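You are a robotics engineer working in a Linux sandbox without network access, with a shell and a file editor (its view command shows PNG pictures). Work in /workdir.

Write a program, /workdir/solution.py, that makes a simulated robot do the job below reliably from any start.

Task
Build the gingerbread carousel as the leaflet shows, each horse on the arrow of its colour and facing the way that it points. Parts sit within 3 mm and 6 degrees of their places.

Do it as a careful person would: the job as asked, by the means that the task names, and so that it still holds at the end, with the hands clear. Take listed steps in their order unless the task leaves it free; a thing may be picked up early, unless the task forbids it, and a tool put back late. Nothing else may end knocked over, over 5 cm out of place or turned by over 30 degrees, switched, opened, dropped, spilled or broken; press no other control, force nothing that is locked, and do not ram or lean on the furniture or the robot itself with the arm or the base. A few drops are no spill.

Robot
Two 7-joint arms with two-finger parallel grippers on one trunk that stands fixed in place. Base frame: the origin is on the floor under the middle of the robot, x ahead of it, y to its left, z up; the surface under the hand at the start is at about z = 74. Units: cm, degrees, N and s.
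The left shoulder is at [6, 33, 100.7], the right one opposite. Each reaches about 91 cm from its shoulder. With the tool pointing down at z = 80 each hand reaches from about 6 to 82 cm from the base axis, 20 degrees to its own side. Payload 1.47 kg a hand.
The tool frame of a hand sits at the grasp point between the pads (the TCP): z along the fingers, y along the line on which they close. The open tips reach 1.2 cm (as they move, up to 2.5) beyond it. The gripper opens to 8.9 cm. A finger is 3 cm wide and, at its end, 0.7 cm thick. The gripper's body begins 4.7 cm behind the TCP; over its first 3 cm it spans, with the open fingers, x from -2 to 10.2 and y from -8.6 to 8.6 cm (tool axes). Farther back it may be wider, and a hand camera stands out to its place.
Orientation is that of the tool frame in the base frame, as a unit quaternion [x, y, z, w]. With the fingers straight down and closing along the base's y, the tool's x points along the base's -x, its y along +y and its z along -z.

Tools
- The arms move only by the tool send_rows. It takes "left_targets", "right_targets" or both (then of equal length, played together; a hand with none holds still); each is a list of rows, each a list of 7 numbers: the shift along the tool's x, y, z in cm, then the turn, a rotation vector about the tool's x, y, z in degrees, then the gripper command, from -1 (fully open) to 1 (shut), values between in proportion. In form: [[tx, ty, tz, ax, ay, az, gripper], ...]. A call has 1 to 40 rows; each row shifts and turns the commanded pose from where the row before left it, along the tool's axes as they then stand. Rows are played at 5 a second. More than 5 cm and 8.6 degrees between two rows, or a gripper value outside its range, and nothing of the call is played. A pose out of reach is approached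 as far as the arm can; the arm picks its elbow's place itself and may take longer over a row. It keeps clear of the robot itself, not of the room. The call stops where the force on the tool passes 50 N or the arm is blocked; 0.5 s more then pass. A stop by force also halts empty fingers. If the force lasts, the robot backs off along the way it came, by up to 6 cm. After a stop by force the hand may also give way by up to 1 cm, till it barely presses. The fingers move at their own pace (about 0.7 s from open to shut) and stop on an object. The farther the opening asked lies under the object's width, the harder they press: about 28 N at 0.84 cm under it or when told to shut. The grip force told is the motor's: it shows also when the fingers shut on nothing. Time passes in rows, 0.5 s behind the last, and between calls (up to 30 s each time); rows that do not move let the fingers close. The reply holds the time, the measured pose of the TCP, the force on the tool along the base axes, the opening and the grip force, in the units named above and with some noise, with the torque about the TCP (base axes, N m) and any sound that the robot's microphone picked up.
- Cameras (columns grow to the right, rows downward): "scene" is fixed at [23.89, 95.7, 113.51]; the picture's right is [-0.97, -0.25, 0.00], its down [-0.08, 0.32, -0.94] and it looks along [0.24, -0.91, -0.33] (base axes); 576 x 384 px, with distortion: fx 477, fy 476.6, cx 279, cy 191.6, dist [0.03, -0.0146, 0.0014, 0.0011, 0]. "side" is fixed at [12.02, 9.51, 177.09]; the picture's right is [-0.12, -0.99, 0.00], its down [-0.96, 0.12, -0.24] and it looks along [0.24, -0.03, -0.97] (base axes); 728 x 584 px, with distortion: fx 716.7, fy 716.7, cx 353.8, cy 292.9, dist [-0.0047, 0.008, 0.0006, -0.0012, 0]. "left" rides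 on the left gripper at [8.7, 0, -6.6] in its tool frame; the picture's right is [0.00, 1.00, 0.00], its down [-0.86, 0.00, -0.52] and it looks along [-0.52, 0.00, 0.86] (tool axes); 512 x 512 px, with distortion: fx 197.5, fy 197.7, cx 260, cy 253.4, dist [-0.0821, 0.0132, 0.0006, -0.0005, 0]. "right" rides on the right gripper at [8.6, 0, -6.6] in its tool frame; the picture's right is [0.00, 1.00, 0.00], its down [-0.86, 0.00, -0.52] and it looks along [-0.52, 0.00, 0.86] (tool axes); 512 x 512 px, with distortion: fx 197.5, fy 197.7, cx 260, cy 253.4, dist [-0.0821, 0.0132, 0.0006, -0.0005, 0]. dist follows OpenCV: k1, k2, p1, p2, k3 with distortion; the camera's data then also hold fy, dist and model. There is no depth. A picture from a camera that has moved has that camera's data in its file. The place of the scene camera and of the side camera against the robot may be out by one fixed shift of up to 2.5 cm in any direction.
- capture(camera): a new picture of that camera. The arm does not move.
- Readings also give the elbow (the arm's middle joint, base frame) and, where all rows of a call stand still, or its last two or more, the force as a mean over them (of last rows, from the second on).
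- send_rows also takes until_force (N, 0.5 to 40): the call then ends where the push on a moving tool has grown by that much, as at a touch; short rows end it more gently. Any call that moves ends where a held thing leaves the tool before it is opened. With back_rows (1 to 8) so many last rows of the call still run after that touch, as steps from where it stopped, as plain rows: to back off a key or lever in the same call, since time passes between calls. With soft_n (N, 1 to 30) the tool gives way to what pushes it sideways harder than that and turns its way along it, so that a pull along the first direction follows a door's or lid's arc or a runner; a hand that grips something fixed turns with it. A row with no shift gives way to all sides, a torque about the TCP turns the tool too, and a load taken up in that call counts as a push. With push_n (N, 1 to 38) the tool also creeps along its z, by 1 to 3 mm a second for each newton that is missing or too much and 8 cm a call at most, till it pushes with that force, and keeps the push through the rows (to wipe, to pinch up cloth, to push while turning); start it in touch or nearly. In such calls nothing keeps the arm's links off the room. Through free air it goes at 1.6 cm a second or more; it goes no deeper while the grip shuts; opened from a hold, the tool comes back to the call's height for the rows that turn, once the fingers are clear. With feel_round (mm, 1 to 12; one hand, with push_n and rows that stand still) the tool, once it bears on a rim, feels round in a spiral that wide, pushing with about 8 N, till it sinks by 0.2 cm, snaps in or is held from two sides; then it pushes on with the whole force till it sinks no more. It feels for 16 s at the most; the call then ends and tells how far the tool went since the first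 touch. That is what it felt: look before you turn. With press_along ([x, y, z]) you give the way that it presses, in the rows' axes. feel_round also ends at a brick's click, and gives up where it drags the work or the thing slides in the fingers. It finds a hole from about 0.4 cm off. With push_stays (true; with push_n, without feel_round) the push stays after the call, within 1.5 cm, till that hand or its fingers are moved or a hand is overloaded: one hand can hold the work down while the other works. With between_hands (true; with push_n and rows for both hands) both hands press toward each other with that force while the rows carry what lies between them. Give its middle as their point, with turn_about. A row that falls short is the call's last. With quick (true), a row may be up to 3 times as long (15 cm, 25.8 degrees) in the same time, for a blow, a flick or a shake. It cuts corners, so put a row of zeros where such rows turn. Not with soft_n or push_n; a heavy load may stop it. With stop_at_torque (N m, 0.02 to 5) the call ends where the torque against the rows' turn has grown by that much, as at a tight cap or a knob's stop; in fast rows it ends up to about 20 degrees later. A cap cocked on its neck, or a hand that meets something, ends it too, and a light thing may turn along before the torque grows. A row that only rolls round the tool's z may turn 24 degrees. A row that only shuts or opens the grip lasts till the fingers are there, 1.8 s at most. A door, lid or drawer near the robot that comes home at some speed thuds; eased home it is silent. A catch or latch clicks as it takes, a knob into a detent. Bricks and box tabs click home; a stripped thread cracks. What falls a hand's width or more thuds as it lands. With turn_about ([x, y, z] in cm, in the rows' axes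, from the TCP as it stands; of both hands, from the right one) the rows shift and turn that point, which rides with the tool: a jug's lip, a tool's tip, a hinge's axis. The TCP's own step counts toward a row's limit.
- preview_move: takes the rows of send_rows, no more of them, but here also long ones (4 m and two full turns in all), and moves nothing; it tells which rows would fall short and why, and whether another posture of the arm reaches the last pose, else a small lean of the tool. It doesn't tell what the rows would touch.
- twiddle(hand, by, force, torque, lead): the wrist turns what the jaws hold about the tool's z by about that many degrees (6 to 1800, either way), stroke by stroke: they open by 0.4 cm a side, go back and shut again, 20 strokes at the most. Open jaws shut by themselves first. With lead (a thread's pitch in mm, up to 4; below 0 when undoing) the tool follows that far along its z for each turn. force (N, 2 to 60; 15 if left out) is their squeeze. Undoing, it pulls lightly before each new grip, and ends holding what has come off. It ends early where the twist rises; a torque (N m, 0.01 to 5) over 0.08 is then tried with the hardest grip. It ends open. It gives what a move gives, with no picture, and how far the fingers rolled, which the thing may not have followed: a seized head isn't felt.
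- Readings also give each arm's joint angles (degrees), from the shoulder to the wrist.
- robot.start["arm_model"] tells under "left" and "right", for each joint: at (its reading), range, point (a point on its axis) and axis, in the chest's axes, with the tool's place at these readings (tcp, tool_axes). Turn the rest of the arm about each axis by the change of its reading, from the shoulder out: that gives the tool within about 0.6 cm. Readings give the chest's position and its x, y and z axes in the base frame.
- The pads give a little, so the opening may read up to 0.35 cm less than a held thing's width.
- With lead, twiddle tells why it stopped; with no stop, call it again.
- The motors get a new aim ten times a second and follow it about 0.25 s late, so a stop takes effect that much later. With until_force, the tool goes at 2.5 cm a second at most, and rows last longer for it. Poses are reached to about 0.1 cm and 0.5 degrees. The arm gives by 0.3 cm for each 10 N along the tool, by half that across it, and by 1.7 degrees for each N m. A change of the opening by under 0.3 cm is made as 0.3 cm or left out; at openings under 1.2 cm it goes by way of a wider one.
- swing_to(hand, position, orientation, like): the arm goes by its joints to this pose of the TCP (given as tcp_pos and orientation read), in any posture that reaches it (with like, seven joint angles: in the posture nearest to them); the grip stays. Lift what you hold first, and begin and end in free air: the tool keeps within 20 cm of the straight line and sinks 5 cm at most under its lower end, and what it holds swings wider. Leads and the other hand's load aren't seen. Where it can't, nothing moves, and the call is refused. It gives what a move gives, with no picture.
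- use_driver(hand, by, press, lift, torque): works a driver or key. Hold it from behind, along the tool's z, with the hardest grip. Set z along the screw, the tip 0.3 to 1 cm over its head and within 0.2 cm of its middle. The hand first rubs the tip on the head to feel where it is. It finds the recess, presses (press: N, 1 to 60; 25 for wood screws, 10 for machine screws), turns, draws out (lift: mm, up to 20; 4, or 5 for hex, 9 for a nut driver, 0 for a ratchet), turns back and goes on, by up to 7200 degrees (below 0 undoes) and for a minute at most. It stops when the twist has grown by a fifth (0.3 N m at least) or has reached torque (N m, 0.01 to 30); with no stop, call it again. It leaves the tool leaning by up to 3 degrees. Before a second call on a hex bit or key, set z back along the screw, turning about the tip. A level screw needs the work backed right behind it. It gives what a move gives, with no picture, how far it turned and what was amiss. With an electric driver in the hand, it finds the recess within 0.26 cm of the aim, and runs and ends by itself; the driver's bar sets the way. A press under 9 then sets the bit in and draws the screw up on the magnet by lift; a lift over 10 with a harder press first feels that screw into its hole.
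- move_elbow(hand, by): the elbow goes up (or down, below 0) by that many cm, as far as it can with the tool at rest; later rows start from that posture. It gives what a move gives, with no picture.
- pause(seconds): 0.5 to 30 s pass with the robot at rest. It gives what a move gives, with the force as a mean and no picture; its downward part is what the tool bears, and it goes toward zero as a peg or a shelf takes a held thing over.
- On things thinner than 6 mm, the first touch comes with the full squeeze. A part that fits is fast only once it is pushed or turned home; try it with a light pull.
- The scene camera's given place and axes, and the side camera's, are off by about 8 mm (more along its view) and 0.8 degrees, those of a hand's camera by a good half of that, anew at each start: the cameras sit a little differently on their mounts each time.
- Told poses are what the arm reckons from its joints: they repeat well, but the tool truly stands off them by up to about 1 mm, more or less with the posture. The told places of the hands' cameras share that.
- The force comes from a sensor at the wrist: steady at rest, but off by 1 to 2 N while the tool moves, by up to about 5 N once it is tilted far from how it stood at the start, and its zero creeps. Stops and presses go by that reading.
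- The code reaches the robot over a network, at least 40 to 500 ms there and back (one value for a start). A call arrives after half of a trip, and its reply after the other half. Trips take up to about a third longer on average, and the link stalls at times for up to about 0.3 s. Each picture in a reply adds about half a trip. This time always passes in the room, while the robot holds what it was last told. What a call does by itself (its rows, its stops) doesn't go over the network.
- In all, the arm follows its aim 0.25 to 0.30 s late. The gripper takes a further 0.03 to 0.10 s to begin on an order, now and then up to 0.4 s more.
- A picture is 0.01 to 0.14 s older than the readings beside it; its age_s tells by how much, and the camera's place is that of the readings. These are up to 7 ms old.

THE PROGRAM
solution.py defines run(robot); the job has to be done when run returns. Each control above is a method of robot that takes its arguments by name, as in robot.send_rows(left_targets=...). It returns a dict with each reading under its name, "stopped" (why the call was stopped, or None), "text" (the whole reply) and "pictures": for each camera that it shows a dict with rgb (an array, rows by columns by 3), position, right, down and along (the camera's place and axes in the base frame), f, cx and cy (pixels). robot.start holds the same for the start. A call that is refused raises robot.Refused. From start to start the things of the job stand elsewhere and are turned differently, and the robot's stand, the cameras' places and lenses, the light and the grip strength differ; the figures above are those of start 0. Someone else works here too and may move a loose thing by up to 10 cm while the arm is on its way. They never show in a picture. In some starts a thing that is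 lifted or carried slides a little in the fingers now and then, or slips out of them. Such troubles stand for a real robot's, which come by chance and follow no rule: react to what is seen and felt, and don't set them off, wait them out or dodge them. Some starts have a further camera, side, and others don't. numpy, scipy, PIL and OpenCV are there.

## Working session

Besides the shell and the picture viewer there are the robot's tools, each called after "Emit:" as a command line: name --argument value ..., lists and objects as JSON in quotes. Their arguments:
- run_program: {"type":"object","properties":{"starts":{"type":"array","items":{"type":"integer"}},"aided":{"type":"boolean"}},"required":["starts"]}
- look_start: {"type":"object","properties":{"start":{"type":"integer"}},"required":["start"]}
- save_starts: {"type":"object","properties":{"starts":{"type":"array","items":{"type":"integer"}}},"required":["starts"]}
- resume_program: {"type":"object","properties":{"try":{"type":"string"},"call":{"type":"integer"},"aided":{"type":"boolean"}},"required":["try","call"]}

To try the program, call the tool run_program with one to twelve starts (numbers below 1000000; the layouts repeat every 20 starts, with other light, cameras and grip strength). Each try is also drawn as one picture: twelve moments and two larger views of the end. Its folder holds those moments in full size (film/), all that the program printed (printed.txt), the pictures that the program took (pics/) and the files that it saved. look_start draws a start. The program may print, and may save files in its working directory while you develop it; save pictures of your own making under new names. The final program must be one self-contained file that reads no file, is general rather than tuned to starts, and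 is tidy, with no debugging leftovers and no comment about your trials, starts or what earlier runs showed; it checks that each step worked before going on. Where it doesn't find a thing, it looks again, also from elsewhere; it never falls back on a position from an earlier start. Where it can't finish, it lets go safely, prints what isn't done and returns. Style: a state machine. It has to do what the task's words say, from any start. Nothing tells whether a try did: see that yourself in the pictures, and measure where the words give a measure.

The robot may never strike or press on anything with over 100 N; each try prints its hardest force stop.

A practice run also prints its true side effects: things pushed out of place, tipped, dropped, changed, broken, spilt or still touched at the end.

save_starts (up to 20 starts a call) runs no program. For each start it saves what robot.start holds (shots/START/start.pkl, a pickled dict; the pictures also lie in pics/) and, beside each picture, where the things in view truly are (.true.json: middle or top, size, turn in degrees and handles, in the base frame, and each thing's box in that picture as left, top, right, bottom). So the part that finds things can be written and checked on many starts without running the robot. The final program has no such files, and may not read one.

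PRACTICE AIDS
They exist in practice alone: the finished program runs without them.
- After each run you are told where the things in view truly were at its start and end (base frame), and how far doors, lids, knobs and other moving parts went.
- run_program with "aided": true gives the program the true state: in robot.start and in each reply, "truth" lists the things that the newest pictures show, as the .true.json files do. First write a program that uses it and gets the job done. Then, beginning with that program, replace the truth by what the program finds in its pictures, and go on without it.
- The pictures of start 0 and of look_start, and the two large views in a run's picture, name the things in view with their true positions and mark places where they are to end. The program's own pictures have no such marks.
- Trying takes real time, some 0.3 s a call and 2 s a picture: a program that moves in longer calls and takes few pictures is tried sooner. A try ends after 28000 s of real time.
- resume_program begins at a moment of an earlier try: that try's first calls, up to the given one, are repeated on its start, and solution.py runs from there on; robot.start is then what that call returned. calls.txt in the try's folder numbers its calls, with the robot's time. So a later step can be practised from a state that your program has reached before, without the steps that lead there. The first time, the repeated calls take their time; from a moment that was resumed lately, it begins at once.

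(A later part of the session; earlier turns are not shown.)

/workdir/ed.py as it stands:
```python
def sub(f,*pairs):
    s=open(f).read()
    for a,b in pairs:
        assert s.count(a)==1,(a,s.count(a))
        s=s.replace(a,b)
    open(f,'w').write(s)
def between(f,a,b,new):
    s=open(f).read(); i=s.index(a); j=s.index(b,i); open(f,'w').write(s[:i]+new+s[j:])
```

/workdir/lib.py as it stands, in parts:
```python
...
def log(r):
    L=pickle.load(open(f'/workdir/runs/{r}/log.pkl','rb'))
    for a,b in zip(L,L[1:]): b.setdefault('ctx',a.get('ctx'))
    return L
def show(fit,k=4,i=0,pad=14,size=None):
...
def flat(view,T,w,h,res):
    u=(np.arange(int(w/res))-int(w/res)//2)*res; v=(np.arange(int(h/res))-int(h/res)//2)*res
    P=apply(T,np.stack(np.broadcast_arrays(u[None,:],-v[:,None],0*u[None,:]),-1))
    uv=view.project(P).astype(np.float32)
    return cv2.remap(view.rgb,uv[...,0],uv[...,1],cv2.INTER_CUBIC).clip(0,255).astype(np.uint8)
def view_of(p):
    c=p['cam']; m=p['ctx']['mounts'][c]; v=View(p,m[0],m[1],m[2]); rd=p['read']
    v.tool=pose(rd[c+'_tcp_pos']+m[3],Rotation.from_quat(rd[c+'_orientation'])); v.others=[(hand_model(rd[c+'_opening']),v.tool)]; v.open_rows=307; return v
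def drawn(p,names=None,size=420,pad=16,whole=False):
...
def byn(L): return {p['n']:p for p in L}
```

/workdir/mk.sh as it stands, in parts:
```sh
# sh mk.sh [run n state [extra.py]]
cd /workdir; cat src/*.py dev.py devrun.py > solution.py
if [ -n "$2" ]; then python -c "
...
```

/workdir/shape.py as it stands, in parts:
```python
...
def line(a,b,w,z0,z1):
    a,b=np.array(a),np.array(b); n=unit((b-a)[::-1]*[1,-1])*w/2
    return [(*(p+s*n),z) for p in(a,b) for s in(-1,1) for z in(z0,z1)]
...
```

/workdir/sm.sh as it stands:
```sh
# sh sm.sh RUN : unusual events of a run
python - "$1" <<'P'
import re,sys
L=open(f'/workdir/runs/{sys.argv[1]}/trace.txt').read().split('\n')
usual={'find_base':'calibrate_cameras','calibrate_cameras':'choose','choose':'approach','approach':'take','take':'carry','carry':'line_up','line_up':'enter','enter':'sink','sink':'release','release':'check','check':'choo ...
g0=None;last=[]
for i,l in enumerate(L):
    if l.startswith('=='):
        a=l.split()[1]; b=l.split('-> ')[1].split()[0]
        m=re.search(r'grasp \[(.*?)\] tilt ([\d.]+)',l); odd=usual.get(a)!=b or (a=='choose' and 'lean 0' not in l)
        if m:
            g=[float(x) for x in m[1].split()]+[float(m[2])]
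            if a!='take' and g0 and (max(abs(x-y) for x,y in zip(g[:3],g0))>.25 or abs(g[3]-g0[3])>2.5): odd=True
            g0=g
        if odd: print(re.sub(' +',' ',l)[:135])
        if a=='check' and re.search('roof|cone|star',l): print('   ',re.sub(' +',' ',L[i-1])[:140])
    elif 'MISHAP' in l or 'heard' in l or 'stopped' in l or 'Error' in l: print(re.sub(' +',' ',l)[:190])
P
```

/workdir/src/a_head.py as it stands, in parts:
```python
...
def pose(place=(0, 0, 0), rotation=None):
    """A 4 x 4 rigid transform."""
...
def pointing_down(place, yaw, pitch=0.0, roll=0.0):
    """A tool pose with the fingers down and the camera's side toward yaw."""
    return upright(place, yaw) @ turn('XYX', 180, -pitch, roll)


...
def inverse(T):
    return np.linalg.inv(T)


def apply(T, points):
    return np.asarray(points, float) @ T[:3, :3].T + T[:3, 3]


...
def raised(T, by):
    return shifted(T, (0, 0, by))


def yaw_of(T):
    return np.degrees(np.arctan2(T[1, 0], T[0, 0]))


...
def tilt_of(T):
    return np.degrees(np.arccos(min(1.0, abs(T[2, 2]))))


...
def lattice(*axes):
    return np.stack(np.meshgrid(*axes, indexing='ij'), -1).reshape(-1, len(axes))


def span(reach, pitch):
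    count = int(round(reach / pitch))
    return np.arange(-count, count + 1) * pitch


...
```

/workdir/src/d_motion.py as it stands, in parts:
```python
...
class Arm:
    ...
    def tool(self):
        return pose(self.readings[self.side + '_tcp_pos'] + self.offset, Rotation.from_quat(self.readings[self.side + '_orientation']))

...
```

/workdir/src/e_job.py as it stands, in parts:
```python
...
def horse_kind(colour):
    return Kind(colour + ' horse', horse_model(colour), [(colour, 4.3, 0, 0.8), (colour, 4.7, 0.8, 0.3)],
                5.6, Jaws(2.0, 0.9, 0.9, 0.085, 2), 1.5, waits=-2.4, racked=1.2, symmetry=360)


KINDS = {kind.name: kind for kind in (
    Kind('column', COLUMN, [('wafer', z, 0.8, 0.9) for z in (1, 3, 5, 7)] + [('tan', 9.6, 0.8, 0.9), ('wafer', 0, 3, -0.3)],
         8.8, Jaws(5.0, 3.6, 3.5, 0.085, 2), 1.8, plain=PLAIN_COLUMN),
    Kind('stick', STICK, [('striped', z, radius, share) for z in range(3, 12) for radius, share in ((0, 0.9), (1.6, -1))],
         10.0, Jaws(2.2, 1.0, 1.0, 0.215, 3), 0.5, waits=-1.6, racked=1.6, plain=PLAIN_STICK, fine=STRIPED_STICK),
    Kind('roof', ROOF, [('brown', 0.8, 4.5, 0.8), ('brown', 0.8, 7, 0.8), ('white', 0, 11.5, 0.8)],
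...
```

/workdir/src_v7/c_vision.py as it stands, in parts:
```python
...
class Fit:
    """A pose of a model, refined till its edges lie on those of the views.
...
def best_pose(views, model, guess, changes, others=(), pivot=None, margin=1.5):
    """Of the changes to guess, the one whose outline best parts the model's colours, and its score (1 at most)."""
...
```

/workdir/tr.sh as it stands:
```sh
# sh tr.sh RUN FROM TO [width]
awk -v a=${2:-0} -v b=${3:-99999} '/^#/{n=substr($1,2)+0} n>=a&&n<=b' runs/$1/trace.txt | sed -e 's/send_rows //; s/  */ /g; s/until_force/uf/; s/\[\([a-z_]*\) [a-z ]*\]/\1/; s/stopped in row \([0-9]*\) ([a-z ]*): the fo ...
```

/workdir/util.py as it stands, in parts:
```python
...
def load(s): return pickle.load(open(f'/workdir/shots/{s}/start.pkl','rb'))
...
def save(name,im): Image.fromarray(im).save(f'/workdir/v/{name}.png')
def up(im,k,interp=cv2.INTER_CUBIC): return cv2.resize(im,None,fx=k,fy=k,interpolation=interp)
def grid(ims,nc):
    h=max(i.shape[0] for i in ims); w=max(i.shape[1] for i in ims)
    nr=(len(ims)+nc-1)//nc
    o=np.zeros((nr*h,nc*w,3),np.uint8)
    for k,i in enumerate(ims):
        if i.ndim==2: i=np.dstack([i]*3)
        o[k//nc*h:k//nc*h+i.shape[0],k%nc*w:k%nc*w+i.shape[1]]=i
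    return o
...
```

```bash
cd /workdir; sh sm.sh 030_start25; echo; sh sm.sh 030_start26
```

```text
     fit roof sup 0.87 n 1509 [-0.012 0.007 -0.078 -0.066 0.071 -0.106 0.003] rel [-0.012 0.007 7.922] yaw -0.1 tilt 0.1
     fit cone sup 0.84 n 151 [ 0.034 0.035 0.102 0.017 0.959 -0.218 -0.008] rel [0.024 0.044 8.907] yaw -29.3 tilt 0.9
     fit star sup 0.58 n 71 [ 0.062 -0.068 0.241 -0.201 0.316 -0.124 -0.023] rel [ 0.051 0.13 13.035] yaw 89.9 tilt 0.6
== choose star -> finish n 434 cpu 0.0 
== finish -> None n 436 cpu 0.1 

#60 t163.2 [enter yellow horse] send_rows left 14 {'until_force': 2.5} [53.64, 11.68, 83.71] e(-0.04 -0.01 0.23) m(0.01 -0.00 -0.35) F[-0.3, -0.2, 0.4] o0.88 g2.9 stopped in row 13 (left han
#211 t505.2 [sink stick] send_rows right 10 {'until_force': 2.5} [42.19, 12.49, 86.73] e(0.11 -0.04 -0.07) m(-0.02 -0.00 -1.59) F[-0.3, -0.2, 0.7] o0.97 g6.0 stopped in row 10 (right hand): 
#243 t585.0 [carry stick] send_rows right 8 {'until_force': 3} [42.37, 3.26, 91.92] e(0.13 -0.05 1.08) F[-0.6, -0.1, 0.4] o0.97 g7.3 stopped in row 7 (right hand): the force on the tool chan
#244 t586.6 [carry stick] send_rows right 4 {'until_force': 3} [42.4, 3.37, 91.9] e(0.16 0.06 1.06) F[-0.9, -0.4, 0.9] o0.97 g7.3 stopped in row 2 (right hand): the force on the tool changed
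== line_up stick -> enter n 245 cpu 1.6 grasp [-0.638 0.05 11.403] tilt 3.9
#246 t590.6 [enter stick] send_rows right 6 {'until_force': 2.5} [42.33, 3.4, 91.85] e(0.22 0.21 1.65) m(-0.28 -0.36 2.16) F[-0.6, -0.4, 0.7] o0.97 g6.7 stopped in row 2 (right hand): the fo
#247 t592.0 [enter stick] send_rows right 6 {'until_force': 2.5} [42.37, 3.31, 91.85] e(0.26 0.12 1.65) m(-0.17 -0.32 2.16) F[-0.3, -0.2, 0.1] o0.97 g7.5 stopped in row 2 (right hand): the f
== enter stick -> enter n 248 cpu 0.7 miss [-0.22 -0.383 2.183] grasp [-0.781 0.036 11.372] tilt 4.4
#250 t598.2 [enter stick] send_rows right 4 {'until_force': 2.5} [42.19, 3.33, 90.26] e(0.02 -0.00 0.08) m(0.06 0.20 0.58) F[-0.4, 0.0, 0.5] o0.97 g7.1 stopped in row 4 (right hand): the for
#251 t600.0 [enter stick] send_rows right 4 {'until_force': 2.5} [42.21, 3.35, 90.25] e(0.07 0.06 0.27) m(0.08 0.22 0.57) F[-0.5, -0.2, 1.0] o0.97 g7.1 stopped in row 4 (right hand): the for
#252 t601.8 [enter stick] send_rows right 4 {'until_force': 2.5} [42.22, 3.37, 90.25] e(0.08 0.08 0.27) m(0.07 0.23 0.57) F[-0.3, -0.1, 1.5] o0.97 g6.8 stopped in row 4 (right hand): the for
== enter stick -> enter n 253 cpu 0.9 miss [-0.011 0.031 0.557] grasp [-0.977 0.119 11.369] tilt 5.5
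#255 t607.6 [enter stick] send_rows right 4 {'until_force': 2.5} [42.04, 3.22, 90.25] e(0.02 0.03 0.06) m(-0.10 0.02 0.56) F[-0.4, 0.1, 1.1] o0.97 g7.2 stopped in row 4 (right hand): the for
#256 t609.4 [enter stick] send_rows right 4 {'until_force': 2.5} [42.06, 3.24, 90.24] e(0.05 0.03 0.25) m(-0.08 0.04 0.55) F[-0.8, -0.1, 1.2] o0.97 g7.4 stopped in row 4 (right hand): the fo
#257 t611.1 [enter stick] send_rows right 4 {'until_force': 2.5} [42.08, 3.27, 90.24] e(0.07 0.06 0.25) m(-0.06 0.07 0.55) F[-0.5, -0.3, 1.2] o0.97 g8.0 stopped in row 4 (right hand): the fo
== enter stick -> enter n 258 cpu 0.9 miss [-0.074 0.003 0.547] grasp [-1.033 0.154 11.364] tilt 5.8
#260 t617.0 [enter stick] send_rows right 4 {'until_force': 2.5} [42.18, 3.03, 90.24] e(0.02 -0.02 0.05) m(-0.02 -0.13 0.55) F[-0.5, 0.1, 1.1] o0.97 g7.2 stopped in row 4 (right hand): the f
#261 t619.0 [enter stick] send_rows right 4 {'until_force': 2.5} [42.21, 3.07, 90.23] e(0.02 0.05 0.24) m(0.01 -0.09 0.54) F[-0.5, -0.2, 1.3] o0.97 g7.5 stopped in row 4 (right hand): the fo
#262 t620.8 [enter stick] send_rows right 4 {'until_force': 2.5} [42.22, 3.06, 90.23] e(0.03 0.04 0.24) m(0.02 -0.10 0.54) F[-0.4, -0.3, 1.3] o0.97 g6.8 stopped in row 4 (right hand): the fo
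== enter stick -> enter n 263 cpu 0.8 miss [ 0.007 -0.04 0.546] grasp [-0.991 0.078 11.361] tilt 5.5
#266 t628.1 [enter stick] send_rows right 4 {'until_force': 2.5} [42.3, 3.22, 90.21] e(0.05 0.11 0.25) m(0.14 0.04 0.52) F[-0.7, -0.2, 1.7] o0.97 g7.1 stopped in row 4 (right hand): the forc
#267 t629.9 [enter stick] send_rows right 4 {'until_force': 2.5} [42.32, 3.23, 90.21] e(0.07 0.12 0.25) m(0.14 0.05 0.52) F[-0.2, -0.2, 1.3] o0.97 g6.9 stopped in row 4 (right hand): the for
== enter stick -> enter n 268 cpu 0.7 miss [0.031 0.006 0.538] grasp [-1.096 0.029 11.338] tilt 5.9
#271 t637.0 [enter stick] send_rows right 4 {'until_force': 2.5} [42.08, 3.4, 90.22] e(0.16 0.05 0.29) m(-0.08 0.23 0.55) F[-0.5, -0.2, 1.4] o0.97 g7.2 stopped in row 3 (right hand): the for
#272 t638.8 [enter stick] send_rows right 4 {'until_force': 2.5} [42.01, 3.38, 90.19] e(0.09 0.03 0.26) m(-0.19 0.19 0.52) F[-0.4, -0.4, 1.3] o0.97 g7.5 stopped in row 4 (right hand): the fo
== enter stick -> enter n 273 cpu 0.8 miss [-0.092 0.027 0.521] grasp [-1.138 0.218 11.33 ] tilt 6.4
#276 t646.0 [enter stick] send_rows right 4 {'until_force': 2.5} [41.97, 2.99, 90.21] e(0.04 0.01 0.28) m(-0.15 -0.20 0.54) F[-0.6, -0.1, 1.5] o0.97 g7.2 stopped in row 4 (right hand): the f
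#277 t647.8 [enter stick] send_rows right 4 {'until_force': 2.5} [42.02, 3.03, 90.2] e(0.09 0.05 0.27) m(-0.12 -0.17 0.53) F[-0.7, 0.0, 1.0] o0.97 g7.2 stopped in row 4 (right hand): the for
== enter stick -> enter n 278 cpu 0.9 miss [-0.078 -0.051 0.554] grasp [-1.023 0.165 11.32 ] tilt 5.6
#280 t653.6 [enter stick] send_rows right 4 {'until_force': 2.5} [42.41, 2.98, 90.22] e(-0.01 -0.01 0.07) m(0.19 -0.22 0.57) F[-0.5, -0.2, 1.3] o0.97 g6.8 stopped in row 4 (right hand): the 
#281 t655.4 [enter stick] send_rows right 4 {'until_force': 2.5} [42.45, 3.02, 90.22] e(0.04 0.00 0.27) m(0.24 -0.21 0.57) F[-0.6, -0.1, 1.2] o0.97 g7.5 stopped in row 4 (right hand): the fo
#282 t657.2 [enter stick] send_rows right 4 {'until_force': 2.5} [42.49, 3.08, 90.2] e(0.08 0.06 0.25) m(0.27 -0.12 0.55) F[-0.5, -0.2, 1.1] o0.97 g7.4 stopped in row 3 (right hand): the for
== enter stick -> enter n 283 cpu 1.0 miss [ 0.062 -0.036 0.548] grasp [-1.11 -0.045 11.32 ] tilt 5.9
#286 t664.7 [enter stick] send_rows right 3 {'until_force': 2.5} [42.42, 3.39, 90.19] e(0.01 0.02 0.27) m(0.23 0.22 0.54) F[-1.1, 0.1, 0.9] o0.97 g6.8 stopped in row 3 (right hand): the forc
#287 t666.4 [enter stick] send_rows right 4 {'until_force': 2.5} [42.45, 3.42, 90.19] e(0.04 0.05 0.27) m(0.24 0.25 0.53) F[-0.8, 0.1, 1.0] o0.97 g7.7 stopped in row 4 (right hand): the forc
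 MISHAP the stick would not go into its seat
== enter stick -> give_up n 288 cpu 0.8 miss [0.085 0.033 0.527] grasp [-1.371 -0.004 11.3 ] tilt 7.3
#290 t680.7 [give_up stick] send_rows right 39 {'until_force': 3} [37.12, -27.63, 91.71] e(0.09 -0.08 5.00) F[-0.4, -0.1, 0.6] o0.97 g7.5 stopped in row 27 (right hand): the force on the too
#291 t682.2 [give_up stick] send_rows right 14 {'until_force': 3} [37.17, -27.63, 91.68] e(0.14 -0.08 4.97) F[-0.5, -0.2, -0.4] o0.97 g6.8 stopped in row 2 (right hand): the force on the too
== give_up stick -> finish n 292 cpu 0.0 
== finish stick -> None n 294 cpu 0.1 
```

View /workdir/runs/030_start26/film.png

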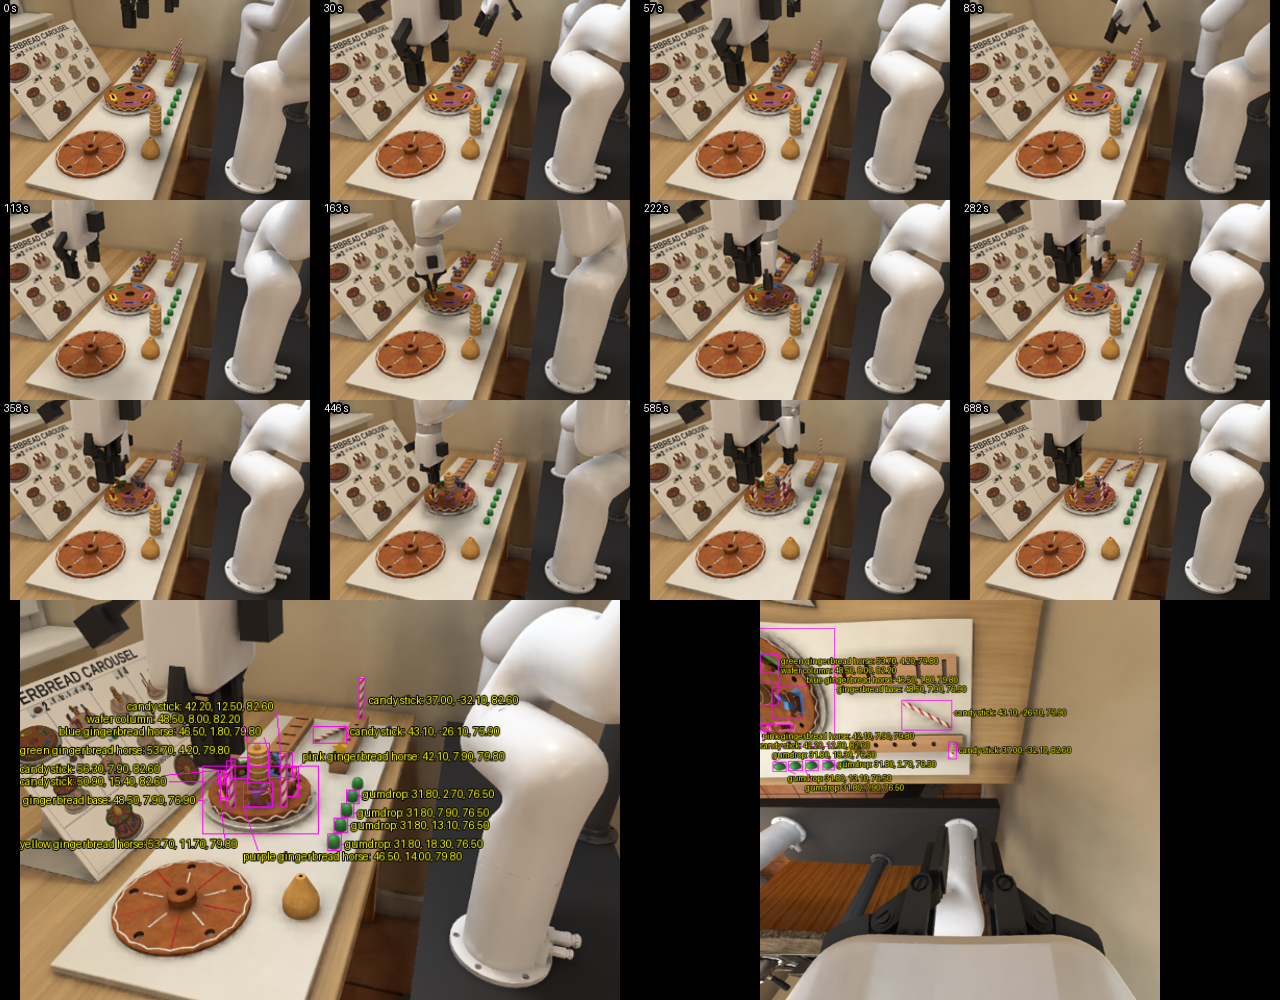

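```bash
cd /workdir; sh tr.sh 030_start26 236 250 200; cat > t.py <<'E'
from lib import *
L=byn(log('030_start26'))
ns=[n for n in L if 200<=n<=253]
print([(n,L[n]['tag']) for n in ns])
save(grid([drawn(L[n],whole=True,size=512) for n in (ns[-8],245,248)],3),'a')
L=byn(log('030_start25'))
ns=[n for n in L if n>420]
save(grid([drawn(L[n],names=('star','cone'),size=400) for n in ns[-3:]],3),'b')
E
python t.py
```

```text
#237 t566.7 approach right 6 [37.03, -27.52, 91.9] e(-0.04 -0.01 0.00) F[-0.7, 0.0, 0.6] o2.16 g0.0 
 fit stick sup 0.47 n 84 [-0.028 -0.102 0.001 0. 0. -0.105 -0.029] rel [-11.489 -35.487 -1.595] yaw -0.4 tilt 0.0
 fit stick sup 0.67 n 212 [-0.014 0.046 0.018 0. 0. 6.048 -0.002] rel [-11.494 -35.42 -1.578] yaw 125.8 tilt 0.0
== approach stick -> take n 238 cpu 3.4 
#239 t573.5 take right 12 {'uf': 4} [37.09, -27.57, 86.75] e(0.06 -0.02 0.04) F[-0.2, -0.1, 0.4] o2.16 g0.0 
#240 t574.9 take right 1 [37.09, -27.57, 86.76] e(0.06 -0.02 0.05) F[-0.3, 0.0, 0.4] o0.97 g0.2 
#241 t576.8 take right 2 [37.09, -27.58, 86.76] e(0.06 -0.03 0.05) F[-0.3, -0.1, 0.4] o0.97 g5.6 
== take stick -> carry n 241 cpu 0.0 grasp [-0.034 0. 10.046] tilt 0.1
#242 t582.6 carry right 24 [42.37, 3.29, 94.17] e(0.13 -0.02 -0.02) F[-0.4, -0.3, 0.1] o0.97 g7.5 
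#243 t585.0 carry right 8 {'uf': 3} [42.37, 3.26, 91.92] e(0.13 -0.05 1.08) F[-0.6, -0.1, 0.4] o0.97 g7.3 STOP7 
#244 t586.6 carry right 4 {'uf': 3} [42.4, 3.37, 91.9] e(0.16 0.06 1.06) F[-0.9, -0.4, 0.9] o0.97 g7.3 STOP2 
== carry stick -> line_up n 244 cpu 0.0 
 fit stick sup 0.26 n 209 [ 0.103 -0.012 0.059 -0.295 0.575 -0.765 -0.024] rel [-5.973 -4.41 3.504] yaw 126.5 tilt 0.6
 fit stick sup 0.52 n 191 [-0.019 0.006 -0.021 -0.239 0.194 -0.194 -0.011] rel [-6.525 -4.981 2.204] yaw 126.0 tilt 3.8
 fit base sup 0.91 n 343 [-0.006 -0.001 -0.021 -0.001 0.101 0.077 0.01 ] rel [-0.006 -0.001 -0.021] yaw 0.1 tilt 0.1
== line_up stick -> enter n 245 cpu 1.6 grasp [-0.638 0.05 11.403] tilt 3.9
#246 t590.6 enter right 6 {'uf': 2.5} [42.33, 3.4, 91.85] e(0.22 0.21 1.65) m(-0.28 -0.36 2.16) F[-0.6, -0.4, 0.7] o0.97 g6.7 STOP2 
#247 t592.0 enter right 6 {'uf': 2.5} [42.37, 3.31, 91.85] e(0.26 0.12 1.65) m(-0.17 -0.32 2.16) F[-0.3, -0.2, 0.1] o0.97 g7.5 STOP2 
 fit stick sup 0.49 n 189 [-0.053 -0.035 -0.024 -0.117 -0.509 -0.056 -0.009] rel [-6.534 -4.968 2.173] yaw 125.9 tilt 3.3
 fit stick sup 0.50 n 191 [ 0.004 -0.051 -0.123 -0.173 0.421 -0.624 -0.011] rel [-6.501 -4.936 2.273] yaw 126.5 tilt 3.4
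== enter stick -> enter n 248 cpu 0.7 miss [-0.22 -0.383 2.183] grasp [-0.781 0.036 11.372] tilt 4.4
#249 t596.2 enter right 9 [42.13, 3.29, 90.91] e(-0.04 -0.04 0.03) m(-0.46 -0.40 1.24) F[-0.3, -0.1, 0.8] o0.97 g7.3 
#250 t598.2 enter right 4 {'uf': 2.5} [42.19, 3.33, 90.26] e(0.02 -0.00 0.08) m(0.06 0.20 0.58) F[-0.4, 0.0, 0.5] o0.97 g7.1 STOP4 
[(205, 'line_up stick'), (210, 'enter stick'), (214, 'check stick'), (217, 'approach stick'), (219, 'approach stick'), (225, 'line_up stick'), (229, 'enter stick'), (233, 'check stick'), (236, 'approach stick'), (238, 'approach stick'), (245, 'line_up stick'), (248, 'enter stick'), (253, 'enter stick')]Traceback (most recent call last):
  File "/workdir/t.py", line 5, in <module>
    save(grid([drawn(L[n],whole=True,size=512) for n in (ns[-8],245,248)],3),'a')
    ~~~~^^^^^^^^^^^^^^^^^^^^^^^^^^^^^^^^^^^^^^^^^^^^^^^^^^^^^^^^^^^^^^^^^^^^^^^^^
  File "/workdir/util.py", line 6, in save
    def save(name,im): Image.fromarray(im).save(f'/workdir/v/{name}.png')
                       ~~~~~~~~~~~~~~~^^^^
    arr = obj.__array_interface__
          ^^^^^^^^^^^^^^^^^^^^^^^
AttributeError: 'str' object has no attribute '__array_interface__'
```

```bash
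cd /workdir; cat > t.py <<'E'
from lib import *
L=byn(log('030_start26'))
def crop(p,k=3):
    v=view_of(p); return up((255*(v.rgb[130:440,190:330]/240).clip(0,1)**.7).astype(np.uint8),k)
save('a',np.hstack([crop(L[n]) for n in (225,245,253)]))
L=byn(log('030_start25'))
ns=[n for n in L if n>420]
save('b',grid([drawn(L[n],names=('star','cone'),size=400) for n in ns[-3:]],3))
E
python t.py; sh tr.sh 030_start25 420 436 170
```

```text
#421 t948.8 take left 8 {'uf': 4} [36.81, -6.51, 82.3] e(-0.04 0.00 0.02) F[-0.6, 0.5, -0.1] o1.99 g0.0 
#422 t950.2 take left 1 [36.81, -6.51, 82.31] e(-0.04 0.00 0.03) F[-0.6, 0.4, -0.2] o0.84 g0.1 
#423 t951.9 take left 2 [36.81, -6.51, 82.31] e(-0.04 0.00 0.03) F[-0.5, 0.4, -0.3] o0.8 g2.1 
== take star -> carry n 423 cpu 0.0 grasp [0.026 0. 5.529] tilt 0.4
#424 t958.3 carry left 27 [48.49, 10.46, 100.88] e(-0.01 0.10 -0.00) F[-0.9, 0.9, -0.9] o0.8 g2.3 
#425 t959.7 carry left 2 {'uf': 3} [48.47, 10.45, 100.87] e(-0.03 0.09 -0.01) F[-0.8, 0.7, -1.1] o0.8 g2.0 
== carry star -> line_up n 425 cpu 0.0 
 fit star sup 0.84 n 46 [-0.015 -0.001 0.013 0.078 0.019 0.382 -0.012] rel [-0.027 0.085 16.925] yaw -90.8 tilt 0.3
 fit star sup 0.83 n 45 [-0.047 0.005 0.048 0.083 -0.025 0.498 -0.006] rel [-0.032 0.119 16.889] yaw -91.0 tilt 0.3
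 fit roof sup 0.88 n 947 [-0.018 0.029 -0.052 -0.403 -0.091 -0.113 0.032] rel [-0.03 0.036 7.948] yaw -0.2 tilt 0.4
 fit cone sup 0.78 n 122 [ 0.006 0.024 -0.001 0. 0. -0.043 0.014] rel [0.049 0.094 8.798] yaw -29.2 tilt 0.4
== line_up star -> enter n 426 cpu 1.0 grasp [ 0.012 -0.006 5.542] tilt 0.3
#427 t963.7 enter left 7 {'uf': 2.5} [48.46, 10.43, 98.85] e(-0.05 0.00 0.01) m(-0.08 -0.00 0.51) F[-0.9, 1.0, -0.7] o0.8 g2.4 
#428 t965.3 enter left 3 {'uf': 2.5} [48.57, 10.44, 98.64] e(-0.02 0.02 0.00) m(0.02 0.02 0.30) F[-0.9, 0.8, -0.4] o0.8 g2.2 
#429 t969.0 enter left 14 {'uf': 2.5} [48.55, 10.43, 97.78] e(-0.04 0.01 0.04) m(0.00 0.01 -0.56) F[-0.9, 0.7, -0.6] o0.8 g1.7 
 fit star sup 0.62 n 38 [ 0.024 0.006 0.012 0.092 0.068 0.223 -0.001] rel [ 0.052 0.07 13.823] yaw -90.5 tilt 0.3
 fit star sup 0.61 n 37 [ 0.008 -0.001 0.034 0.07 0.01 0.005 0.004] rel [ 0.057 0.092 13.801] yaw -90.2 tilt 0.3
== enter star -> sink n 430 cpu 0.6 miss [ 0.003 -0.024 -0.575] grasp [ 0.042 -0.008 5.554] tilt 0.2
#431 t973.3 sink left 11 {'uf': 2.5} [48.57, 10.42, 96.7] e(-0.02 -0.00 -0.07) m(0.02 -0.03 -1.66) F[-0.5, 1.1, -0.4] o0.8 g2.0 
== sink star -> release n 431 cpu 0.0 miss [ 0.023 -0.034 -1.655]
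#432 t974.6 release left 1 [48.56, 10.41, 96.71] e(-0.03 -0.01 -0.06) F[-0.5, 0.7, -0.4] o1.99 g0.1 
#433 t976.6 release left 5 [48.48, 10.45, 100.52] e(-0.11 0.03 -0.02) F[-0.9, 0.7, -0.5] o1.99 g0.0 
== release star -> check n 433 cpu 0.0 
 fit roof sup 0.88 n 991 [-0.016 0.051 -0.056 -0.194 -0.011 0.027 0.032] rel [-0.028 0.058 7.944] yaw -0.1 tilt 0.2
 fit star sup 0.58 n 71 [ 0.062 -0.068 0.241 -0.201 0.316 -0.124 -0.023] rel [ 0.051 0.13 13.035] yaw 89.9 tilt 0.6
== check star -> choose n 434 cpu 1.0 
== choose star -> finish n 434 cpu 0.0 
#435 t979.7 [finish] left 3 [48.5, 10.45, 104.0] e(-0.09 0.03 -0.02) F[-1.2, 0.5, -0.6] o1.99 g0.1 
#436 t982.5 [finish] swing_to left 0 [34.98, 52.31, 108.4] e(-13.61 41.89 4.38) F[-0.8, 0.9, -0.6] o1.99 g0.1 
== finish -> None n 436 cpu 0.1 
```

View /workdir/v/a.png

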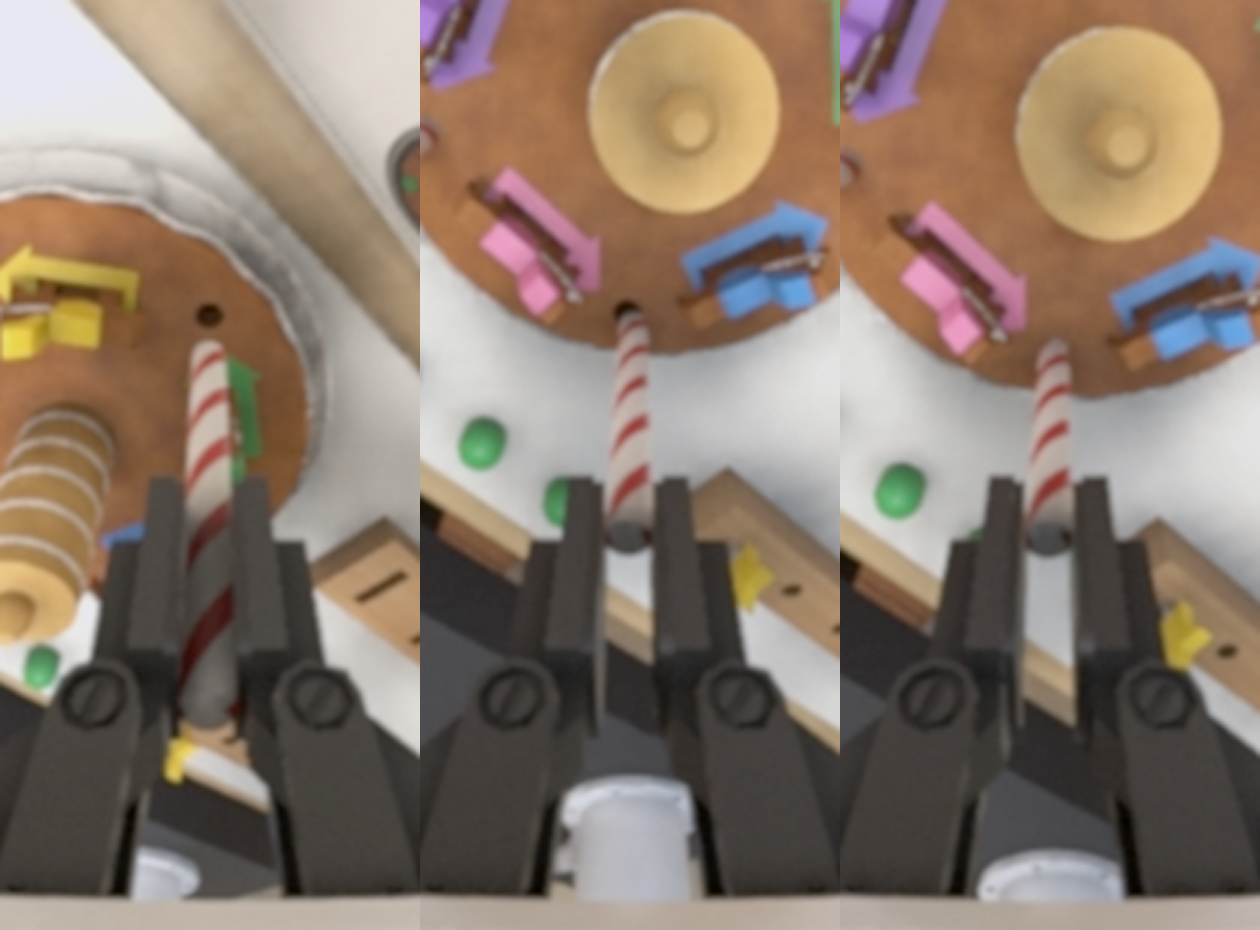

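View /workdir/v/b.png

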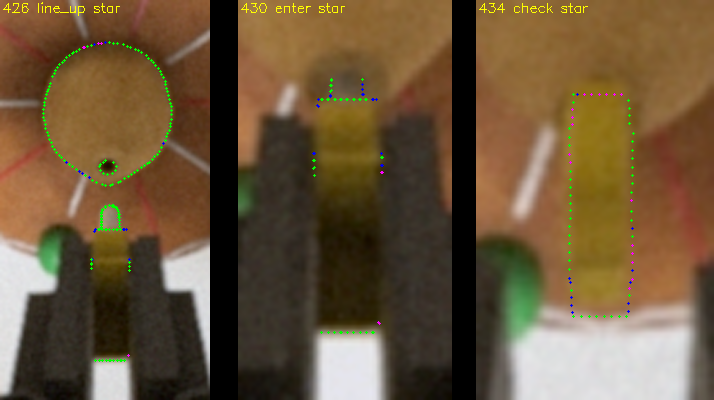

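```bash
cd /workdir
grep -n "cone" runs/023_start22/trace.txt | grep -v "calib\|search" | sed 's/  */ /g' | cut -c1-260 | sed -n 8,30p; cat util.py | head -20; ls runs/023_start22 runs/023_start22/pics | head -20
```

```text
681: fit cone sup 0.97 n 244 [ 0.006 -0.013 0.002 0. 0. -0.053 0.012] rel [-15.735 26.072 -3.002] yaw 0.4 tilt 0.0
682:== approach cone -> take n 412 cpu 0.8 
683:#413 t898.6 [take cone] send_rows left 15 {'until_force': 4} [32.75, 38.6, 77.95] e(-0.02 -0.02 0.00) F[-0.5, 0.7, 0.4] o6.43 g0.1 
684:#414 t900.0 [take cone] send_rows left 1 [32.78, 38.61, 77.94] e(0.01 -0.01 -0.01) F[-0.3, 0.5, 0.1] o5.24 g0.1 
685:#415 t901.8 [take cone] send_rows left 2 [32.77, 38.61, 77.93] e(-0.00 -0.01 -0.02) F[-0.4, 0.5, 0.2] o5.16 g0.1 
686:#416 t903.6 [take cone] send_rows left 2 [32.77, 38.61, 77.93] e(-0.00 -0.01 -0.02) F[-0.3, 0.7, 0.2] o5.04 g0.0 
687:#417 t905.3 [take cone] send_rows left 2 [32.77, 38.61, 77.93] e(-0.00 -0.01 -0.02) F[-0.3, 0.7, 0.3] o4.99 g1.2 
688:#418 t906.8 [take cone] send_rows left 2 [32.77, 38.61, 77.93] e(-0.00 -0.01 -0.02) F[-0.3, 0.5, 0.0] o4.99 g0.6 
689:#419 t908.6 [take cone] send_rows left 2 [32.77, 38.61, 77.93] e(-0.00 -0.01 -0.02) F[-0.5, 1.0, 0.2] o4.99 g2.4 
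690:== take cone -> carry n 419 cpu 0.0 grasp [-0.002 0. 2.63 ] tilt 0.2
691:#420 t914.7 [carry cone] send_rows left 26 [48.61, 12.61, 93.8] e(0.01 0.00 -0.08) F[-0.6, 0.7, -0.1] o4.99 g2.5 
692:#421 t916.1 [carry cone] send_rows left 2 {'until_force': 3} [48.6, 12.63, 93.81] e(-0.00 0.02 -0.07) F[-0.2, 0.6, -0.2] o4.99 g2.4 
693:== carry cone -> line_up n 421 cpu 0.0 
694: fit cone sup 0.58 n 215 [-0.039 -0.051 0.014 0.451 -0.146 0.096 0.051] rel [-0.023 0.092 12.864] yaw -44.5 tilt 0.5
695: fit cone sup 0.61 n 211 [-0.095 -0.054 -0.002 0.45 -2.122 0.961 0.061] rel [-0.031 0.099 12.78 ] yaw -45.3 tilt 1.6
698:== line_up cone -> enter n 422 cpu 1.7 grasp [-0.044 -0.065 2.644] tilt 0.6
699:#423 t921.0 [enter cone] send_rows left 7 [48.64, 12.64, 91.77] e(0.02 0.00 -0.09) m(0.02 0.02 0.41) F[-0.5, 0.4, 0.2] o4.99 g2.3 
700:#424 t922.3 [enter cone] send_rows left 2 [48.66, 12.65, 91.69] e(0.06 0.01 -0.06) m(0.04 0.01 0.33) F[-0.4, 0.3, 0.1] o4.99 g1.7 
701:#425 t925.0 [enter cone] send_rows left 9 {'until_force': 2.5} [48.63, 12.66, 90.76] e(0.03 0.02 -0.05) m(0.01 0.02 -0.60) F[-0.2, 0.4, 0.1] o4.96 g0.6 
702:== enter cone -> lost n 425 cpu 0.0 miss [ 0.01 0.021 -0.598] grasp [-0.044 -0.065 2.644] tilt 0.6
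703:#426 t926.3 [lost cone] send_rows left 1 [48.63, 12.66, 90.77] e(0.03 0.02 -0.04) F[-0.2, 0.4, 0.2] o6.53 g0.0 
704:== lost cone -> choose n 426 cpu 0.0 
722: MISHAP the cone was not found
import pickle, json, numpy as np, cv2
from PIL import Image
def load(s): return pickle.load(open(f'/workdir/shots/{s}/start.pkl','rb'))
def truth(s):
    return json.load(open(f'/workdir/shots/{s}/pics/000_scene.true.json'))['things']
def save(name,im): Image.fromarray(im).save(f'/workdir/v/{name}.png')
def up(im,k,interp=cv2.INTER_CUBIC): return cv2.resize(im,None,fx=k,fy=k,interpolation=interp)
def grid(ims,nc):
    h=max(i.shape[0] for i in ims); w=max(i.shape[1] for i in ims)
    nr=(len(ims)+nc-1)//nc
    o=np.zeros((nr*h,nc*w,3),np.uint8)
    for k,i in enumerate(ims):
        if i.ndim==2: i=np.dstack([i]*3)
        o[k//nc*h:k//nc*h+i.shape[0],k%nc*w:k%nc*w+i.shape[1]]=i
    return o
def K(p): return np.array([[p['f'],0,p['cx']],[0,p['fy'],p['cy']],[0,0,1]])
def ray(p,uv):
    n=cv2.undistortPointsIter(np.array(uv,float).reshape(-1,1,2),K(p),np.array(p['dist'],float),None,None,(3,50,1e-9)).reshape(-1,2)
    R=np.array([p['right'],p['down'],p['along']])
    d=np.c_[n,np.ones(len(n))]@R
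runs/023_start22:
calls.txt
film
film.png
log.pkl
pics
printed.txt
solution.py
states.pkl
trace.txt

runs/023_start22/pics:
000_left.json
000_left.png
000_right.json
000_right.png
000_scene.json
000_scene.png
000_side.json
000_side.png
```

```bash
cd /workdir; cat > t.py <<'E'
from lib import *
exec(open('devrun.py').read())
def test(run_,ns,fresh=False):
    L=byn(log(run_))
    for n in ns:
        p=L[n]; name=p['tag'].split(' ',1)[1]; kind=KINDS.get(name) or horse_kind(name.split()[0]); view=view_of(p)
        grasp=p['ctx']['before']['d']['grasp'] if not fresh else L[ns[0]]['ctx']['before']['d']['grasp']
        pivot,guess=pointing_down(apply(view.tool,(0,0,1.2)),yaw_of(view.tool)),view.tool@grasp
        kept=Fit([view],kind.fine,guess,(0.05,0.05,0.04,0.4,0.5,1.5),(),pivot); out=f'{n} {name[:6]} kept {kept.support:.2f}/{kept.met:.0f} '
        t=time.time()
        for slide in np.arange(-.5,kind.height-kind.hold+2.5,1.0):
            T,s=best_pose([view],kind.fine,raised(guess,-slide),lattice([0],[0],span(.5,.1),[0],span(kind.sway,1),[0]),(),pivot)
            f=Fit([view],kind.fine,T,(0.06,0.05,0.3,0.4,2 if kind.sway else .5,1.5),(),pivot)
            out+=f'| {(inverse(view.tool)@f.pose)[2,3]-grasp[2,3]:.1f}: c{s:.2f} s{f.support:.2f} m{f.met:.0f} '
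        print(out,round(time.time()-t,1))
test('030_start26',[245,248,253],True)
L=log('030_start26'); test('030_start26',[p['n'] for p in L if p['tag'].startswith('line_up')][:9])
L=log('030_start25'); test('030_start25',[p['n'] for p in L if p['tag'].startswith('line_up')][-8:])
E
python t.py
```

```text
245 stick kept 0.26/54 | -0.8: c0.22 s0.43 m90 | 1.4: c0.16 s0.53 m103 | 1.4: c0.30 s0.53 m101 | 1.5: c0.14 s0.52 m99 | 3.7: c0.37 s0.68 m123  1.1
248 stick kept 0.25/54 | -0.8: c0.24 s0.42 m87 | 1.3: c0.16 s0.51 m99 | 1.4: c0.32 s0.48 m92 | 1.6: c0.18 s0.50 m92 | 3.7: c0.35 s0.65 m115  1.2
253 stick kept 0.31/66 | -1.0: c0.26 s0.42 m90 | 1.4: c0.23 s0.56 m102 | 1.5: c0.39 s0.57 m106 | 1.6: c0.31 s0.58 m108 | 3.9: c0.34 s0.59 m106  1.2
57 yellow kept 0.73/64 | -0.1: c0.40 s0.53 m38 | 0.1: c0.41 s0.53 m41 | 1.3: c0.39 s0.45 m34 | 2.6: c0.32 s0.37 m27  0.5
78 purple kept 0.67/64 | -0.0: c0.45 s0.70 m67 | -0.0: c0.50 s0.70 m67 | 0.9: c0.31 s0.49 m30 | 2.3: c0.32 s0.75 m34  0.5
100 pink h kept 0.75/69 | -0.0: c0.57 s0.74 m69 | -0.0: c0.56 s0.73 m68 | 1.0: c0.28 s0.35 m22 | 2.2: c0.29 s0.37 m26  0.5
122 blue h kept 0.60/57 | 0.0: c0.50 s0.61 m59 | 0.0: c0.57 s0.62 m61 | 0.8: c0.35 s0.46 m42 | 2.3: c0.43 s0.60 m30  0.5
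141 green  kept 0.58/57 | 0.0: c0.46 s0.60 m59 | 0.0: c0.52 s0.57 m57 | 1.5: c0.32 s0.49 m29 | 2.3: c0.40 s0.55 m26  0.5
163 column kept 0.78/315 | -0.1: c0.64 s0.79 m318 | -0.0: c0.60 s0.77 m315 | 1.5: c0.38 s0.61 m239 | 3.1: c0.33 s0.58 m211 | 3.1: c0.33 s0.57 m207  1.2
185 stick kept 0.87/169 | -0.0: c0.59 s0.88 m171 | -0.0: c0.58 s0.88 m170 | 2.1: c0.48 s0.71 m124 | 2.1: c0.47 s0.71 m125 | 2.7: c0.29 s0.54 m81  1.1
205 stick kept 0.79/170 | -0.0: c0.62 s0.78 m166 | -0.0: c0.62 s0.78 m166 | 2.2: c0.41 s0.63 m128 | 2.2: c0.44 s0.62 m128 | 4.5: c0.27 s0.51 m98  1.2
225 stick kept 0.84/181 | -0.0: c0.66 s0.84 m180 | -0.0: c0.71 s0.84 m180 | 2.2: c0.46 s0.62 m122 | 2.2: c0.50 s0.64 m125 | 3.2: c0.33 s0.41 m62  1.2
284 roof kept 0.59/975 | 0.2: c0.36 s0.60 m978 | 0.2: c0.57 s0.60 m979 | 1.1: c0.24 s0.35 m542  3.4
304 gumdro kept 0.71/44 | 0.1: c0.34 s0.71 m44 | 0.1: c0.30 s0.71 m43 | 0.8: c0.11 s0.16 m10  0.2
325 gumdro kept 0.79/46 | -0.2: c0.35 s0.36 m20 | 0.0: c0.25 s0.81 m48 | 1.4: c0.10 s0.19 m12  0.2
347 gumdro kept 0.82/48 | 0.0: c0.25 s0.82 m48 | 0.0: c0.26 s0.74 m43 | 1.4: c0.14 s0.19 m13  0.2
366 gumdro kept 0.72/44 | -0.1: c0.28 s0.73 m45 | -0.1: c0.25 s0.75 m45 | 1.3: c0.13 s0.06 m5  0.2
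386 gumdro kept 0.56/33 | -0.2: c0.35 s0.40 m24 | 0.1: c0.27 s0.60 m35 | 1.3: c0.11 s0.26 m16  0.1
407 cone kept 0.76/175 | -0.1: c0.60 s0.74 m170 | 0.0: c0.63 s0.77 m177 | 0.7: c0.23 s0.36 m71 | 1.9: c0.11 s0.17 m33 | 2.7: c0.07 s0.17 m32 | 3.9: c0.07 s0.15 m25 | 4.6: c0.07 s0.13 m21  0.8
426 star kept 0.84/38 | 0.0: c0.22 s0.83 m38 | 0.0: c0.24 s0.83 m38 | 2.2: c0.06 s0.18 m10  0.2
```

```bash
cd /workdir; cat > t.py <<'E'
from lib import *
L=byn(log('030_start26')); ims=[]
for n in (245,248):
    p=L[n]; kind=KINDS['stick']; view=view_of(p); grasp=L[245]['ctx']['before']['d']['grasp']
    pivot,guess=pointing_down(apply(view.tool,(0,0,1.2)),yaw_of(view.tool)),view.tool@grasp
    for slide in (3.0,3.4,3.8):
      for yaws in ([0],span(30,10)):
        T,s=best_pose([view],kind.fine,raised(guess,-slide),lattice([0],[0],span(.3,.1),[0],span(kind.sway,1),yaws),(),pivot)
        f=Fit([view],kind.fine,T,(0.15,0.05,0.3,0.6,2,10),(),pivot)
        G=inverse(view.tool)@f.pose
        print(n,slide,len(yaws),round(s,2),round(f.support,2),round(f.met),G[:3,3],'top',apply(G,(0,0,11.6)),round(tilt_of(G),1),f.change)
    ims.append(show(f,size=700))
save('a',grid(ims,2))
E
python t.py
```

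```text
245 3.0 1 0.23 0.62 110 [-0.782  0.111 13.628] top [-0.091 -0.01   2.05 ] 3.5 [-0.052 -0.023  0.305 -0.242 -1.352 -8.666 -0.008]
245 3.0 7 0.26 0.6 109 [-0.739  0.135 13.378] top [-0.026 -0.     1.801] 3.6 [ 0.005 -0.017  0.057 -0.184 -0.494  4.405 -0.004]
245 3.4 1 0.37 0.69 123 [-0.817  0.099 13.783] top [-0.118  0.004  2.205] 3.5 [-0.06  -0.009  0.261 -0.537 -0.346  0.433 -0.006]
245 3.4 7 0.38 0.68 125 [-0.758  0.113 13.748] top [-0.059 -0.014  2.17 ] 3.5 [  0.001  -0.028   0.026  -0.411  -0.425 -14.069  -0.007]
245 3.8 1 0.36 0.7 124 [-0.822  0.102 13.802] top [-0.137  0.003  2.222] 3.4 [-0.059 -0.011  0.179 -0.546 -0.278  0.29  -0.005]
245 3.8 7 0.39 0.67 126 [-0.747  0.122 13.757] top [-0.055 -0.025  2.178] 3.5 [  0.026  -0.042  -0.065  -0.351  -0.445 -21.658  -0.006]
248 3.0 1 0.21 0.66 107 [-0.999  0.055 13.683] top [-0.145 -0.016  2.114] 4.2 [-0.038 -0.034  0.376 -0.238 -1.119 -3.497 -0.008]
248 3.0 7 0.26 0.61 105 [-0.95   0.082 13.351] top [-0.067  0.009  1.785] 4.4 [ 0.018 -0.035  0.045 -0.027 -0.249  2.745 -0.002]
248 3.4 1 0.34 0.67 116 [-1.036  0.046 13.777] top [-0.193 -0.011  2.207] 4.2 [-0.06  -0.028  0.071 -0.315 -0.062 -0.272 -0.005]
248 3.4 7 0.37 0.66 121 [-0.969  0.068 13.734] top [-0.125 -0.03   2.165] 4.2 [  0.008  -0.041   0.027  -0.096  -0.113 -14.726  -0.006]
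248 3.8 1 0.32 0.66 118 [-1.046  0.046 13.797] top [-0.216 -0.013  2.227] 4.1 [-0.056 -0.03   0.091 -0.305 -0.001 -0.556 -0.005]
248 3.8 7 0.42 0.64 113 [-0.972  0.078 13.82 ] top [-0.127 -0.032  2.252] 4.2 [  0.036  -0.035  -0.086  -0.176  -0.138 -17.477  -0.006]
```

View /workdir/v/a.png

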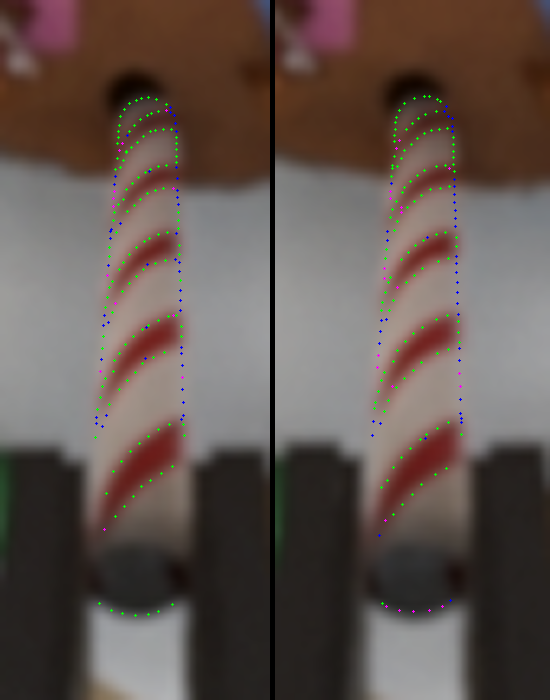

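```bash
cd /workdir; python -c "
import json;d=json.load(open('shots/0/pics/000_scene.true.json'));print(d['things'][1]);print(d['things'][7])"; cat > t.py <<'E'
from lib import *
L=log('029_start24'); P=[p for p in L if p['tag'].startswith('calib')]
base=P[-1]['ctx']['base']; ims=[]
for p,z in ((P[7],-3),(P[8],-3),(P[-2],-3),(P[-1],-3),(P[8],-1.2),(P[7],0)):
    v=view_of(p); cy=-26 if p['cam']=='right' else 26
    im=flat(v,base@pose((-3,cy,z)),44,44,.1).copy()
    for x in range(-25,20,5):
        u=int((x+3)/.1+220); cv2.line(im,(u,0),(u,439),(0,255,255),1); cv2.putText(im,str(x),(u+2,12),0,.4,(255,0,0))
    for y in range(cy-21+(0 if cy>0 else 2),cy+22,5):
        u=int(220-(y-cy)/.1); cv2.line(im,(0,u),(439,u),(0,255,255),1); cv2.putText(im,str(y),(2,u-2),0,.4,(255,0,0))
    ims.append(im)
save('a',grid(ims,3))
E
python t.py
```

```text
{'name': 'pink gingerbread horse', 'centre': [51.2, -20.2, 79.0], 'size': [5.0, 0.9, 6.0], 'yaw': 180.0, 'tilt': 0, 'foot_top_z': [76.0, 82.0], 'box': [281, 150, 299, 169]}
{'name': 'candy stick', 'centre': [36.7, -8.6, 82.6], 'size': [1.0, 1.0, 11.6], 'yaw': -90.0, 'tilt': 0, 'foot_top_z': [76.8, 88.4], 'box': [336, 138, 342, 183]}
```

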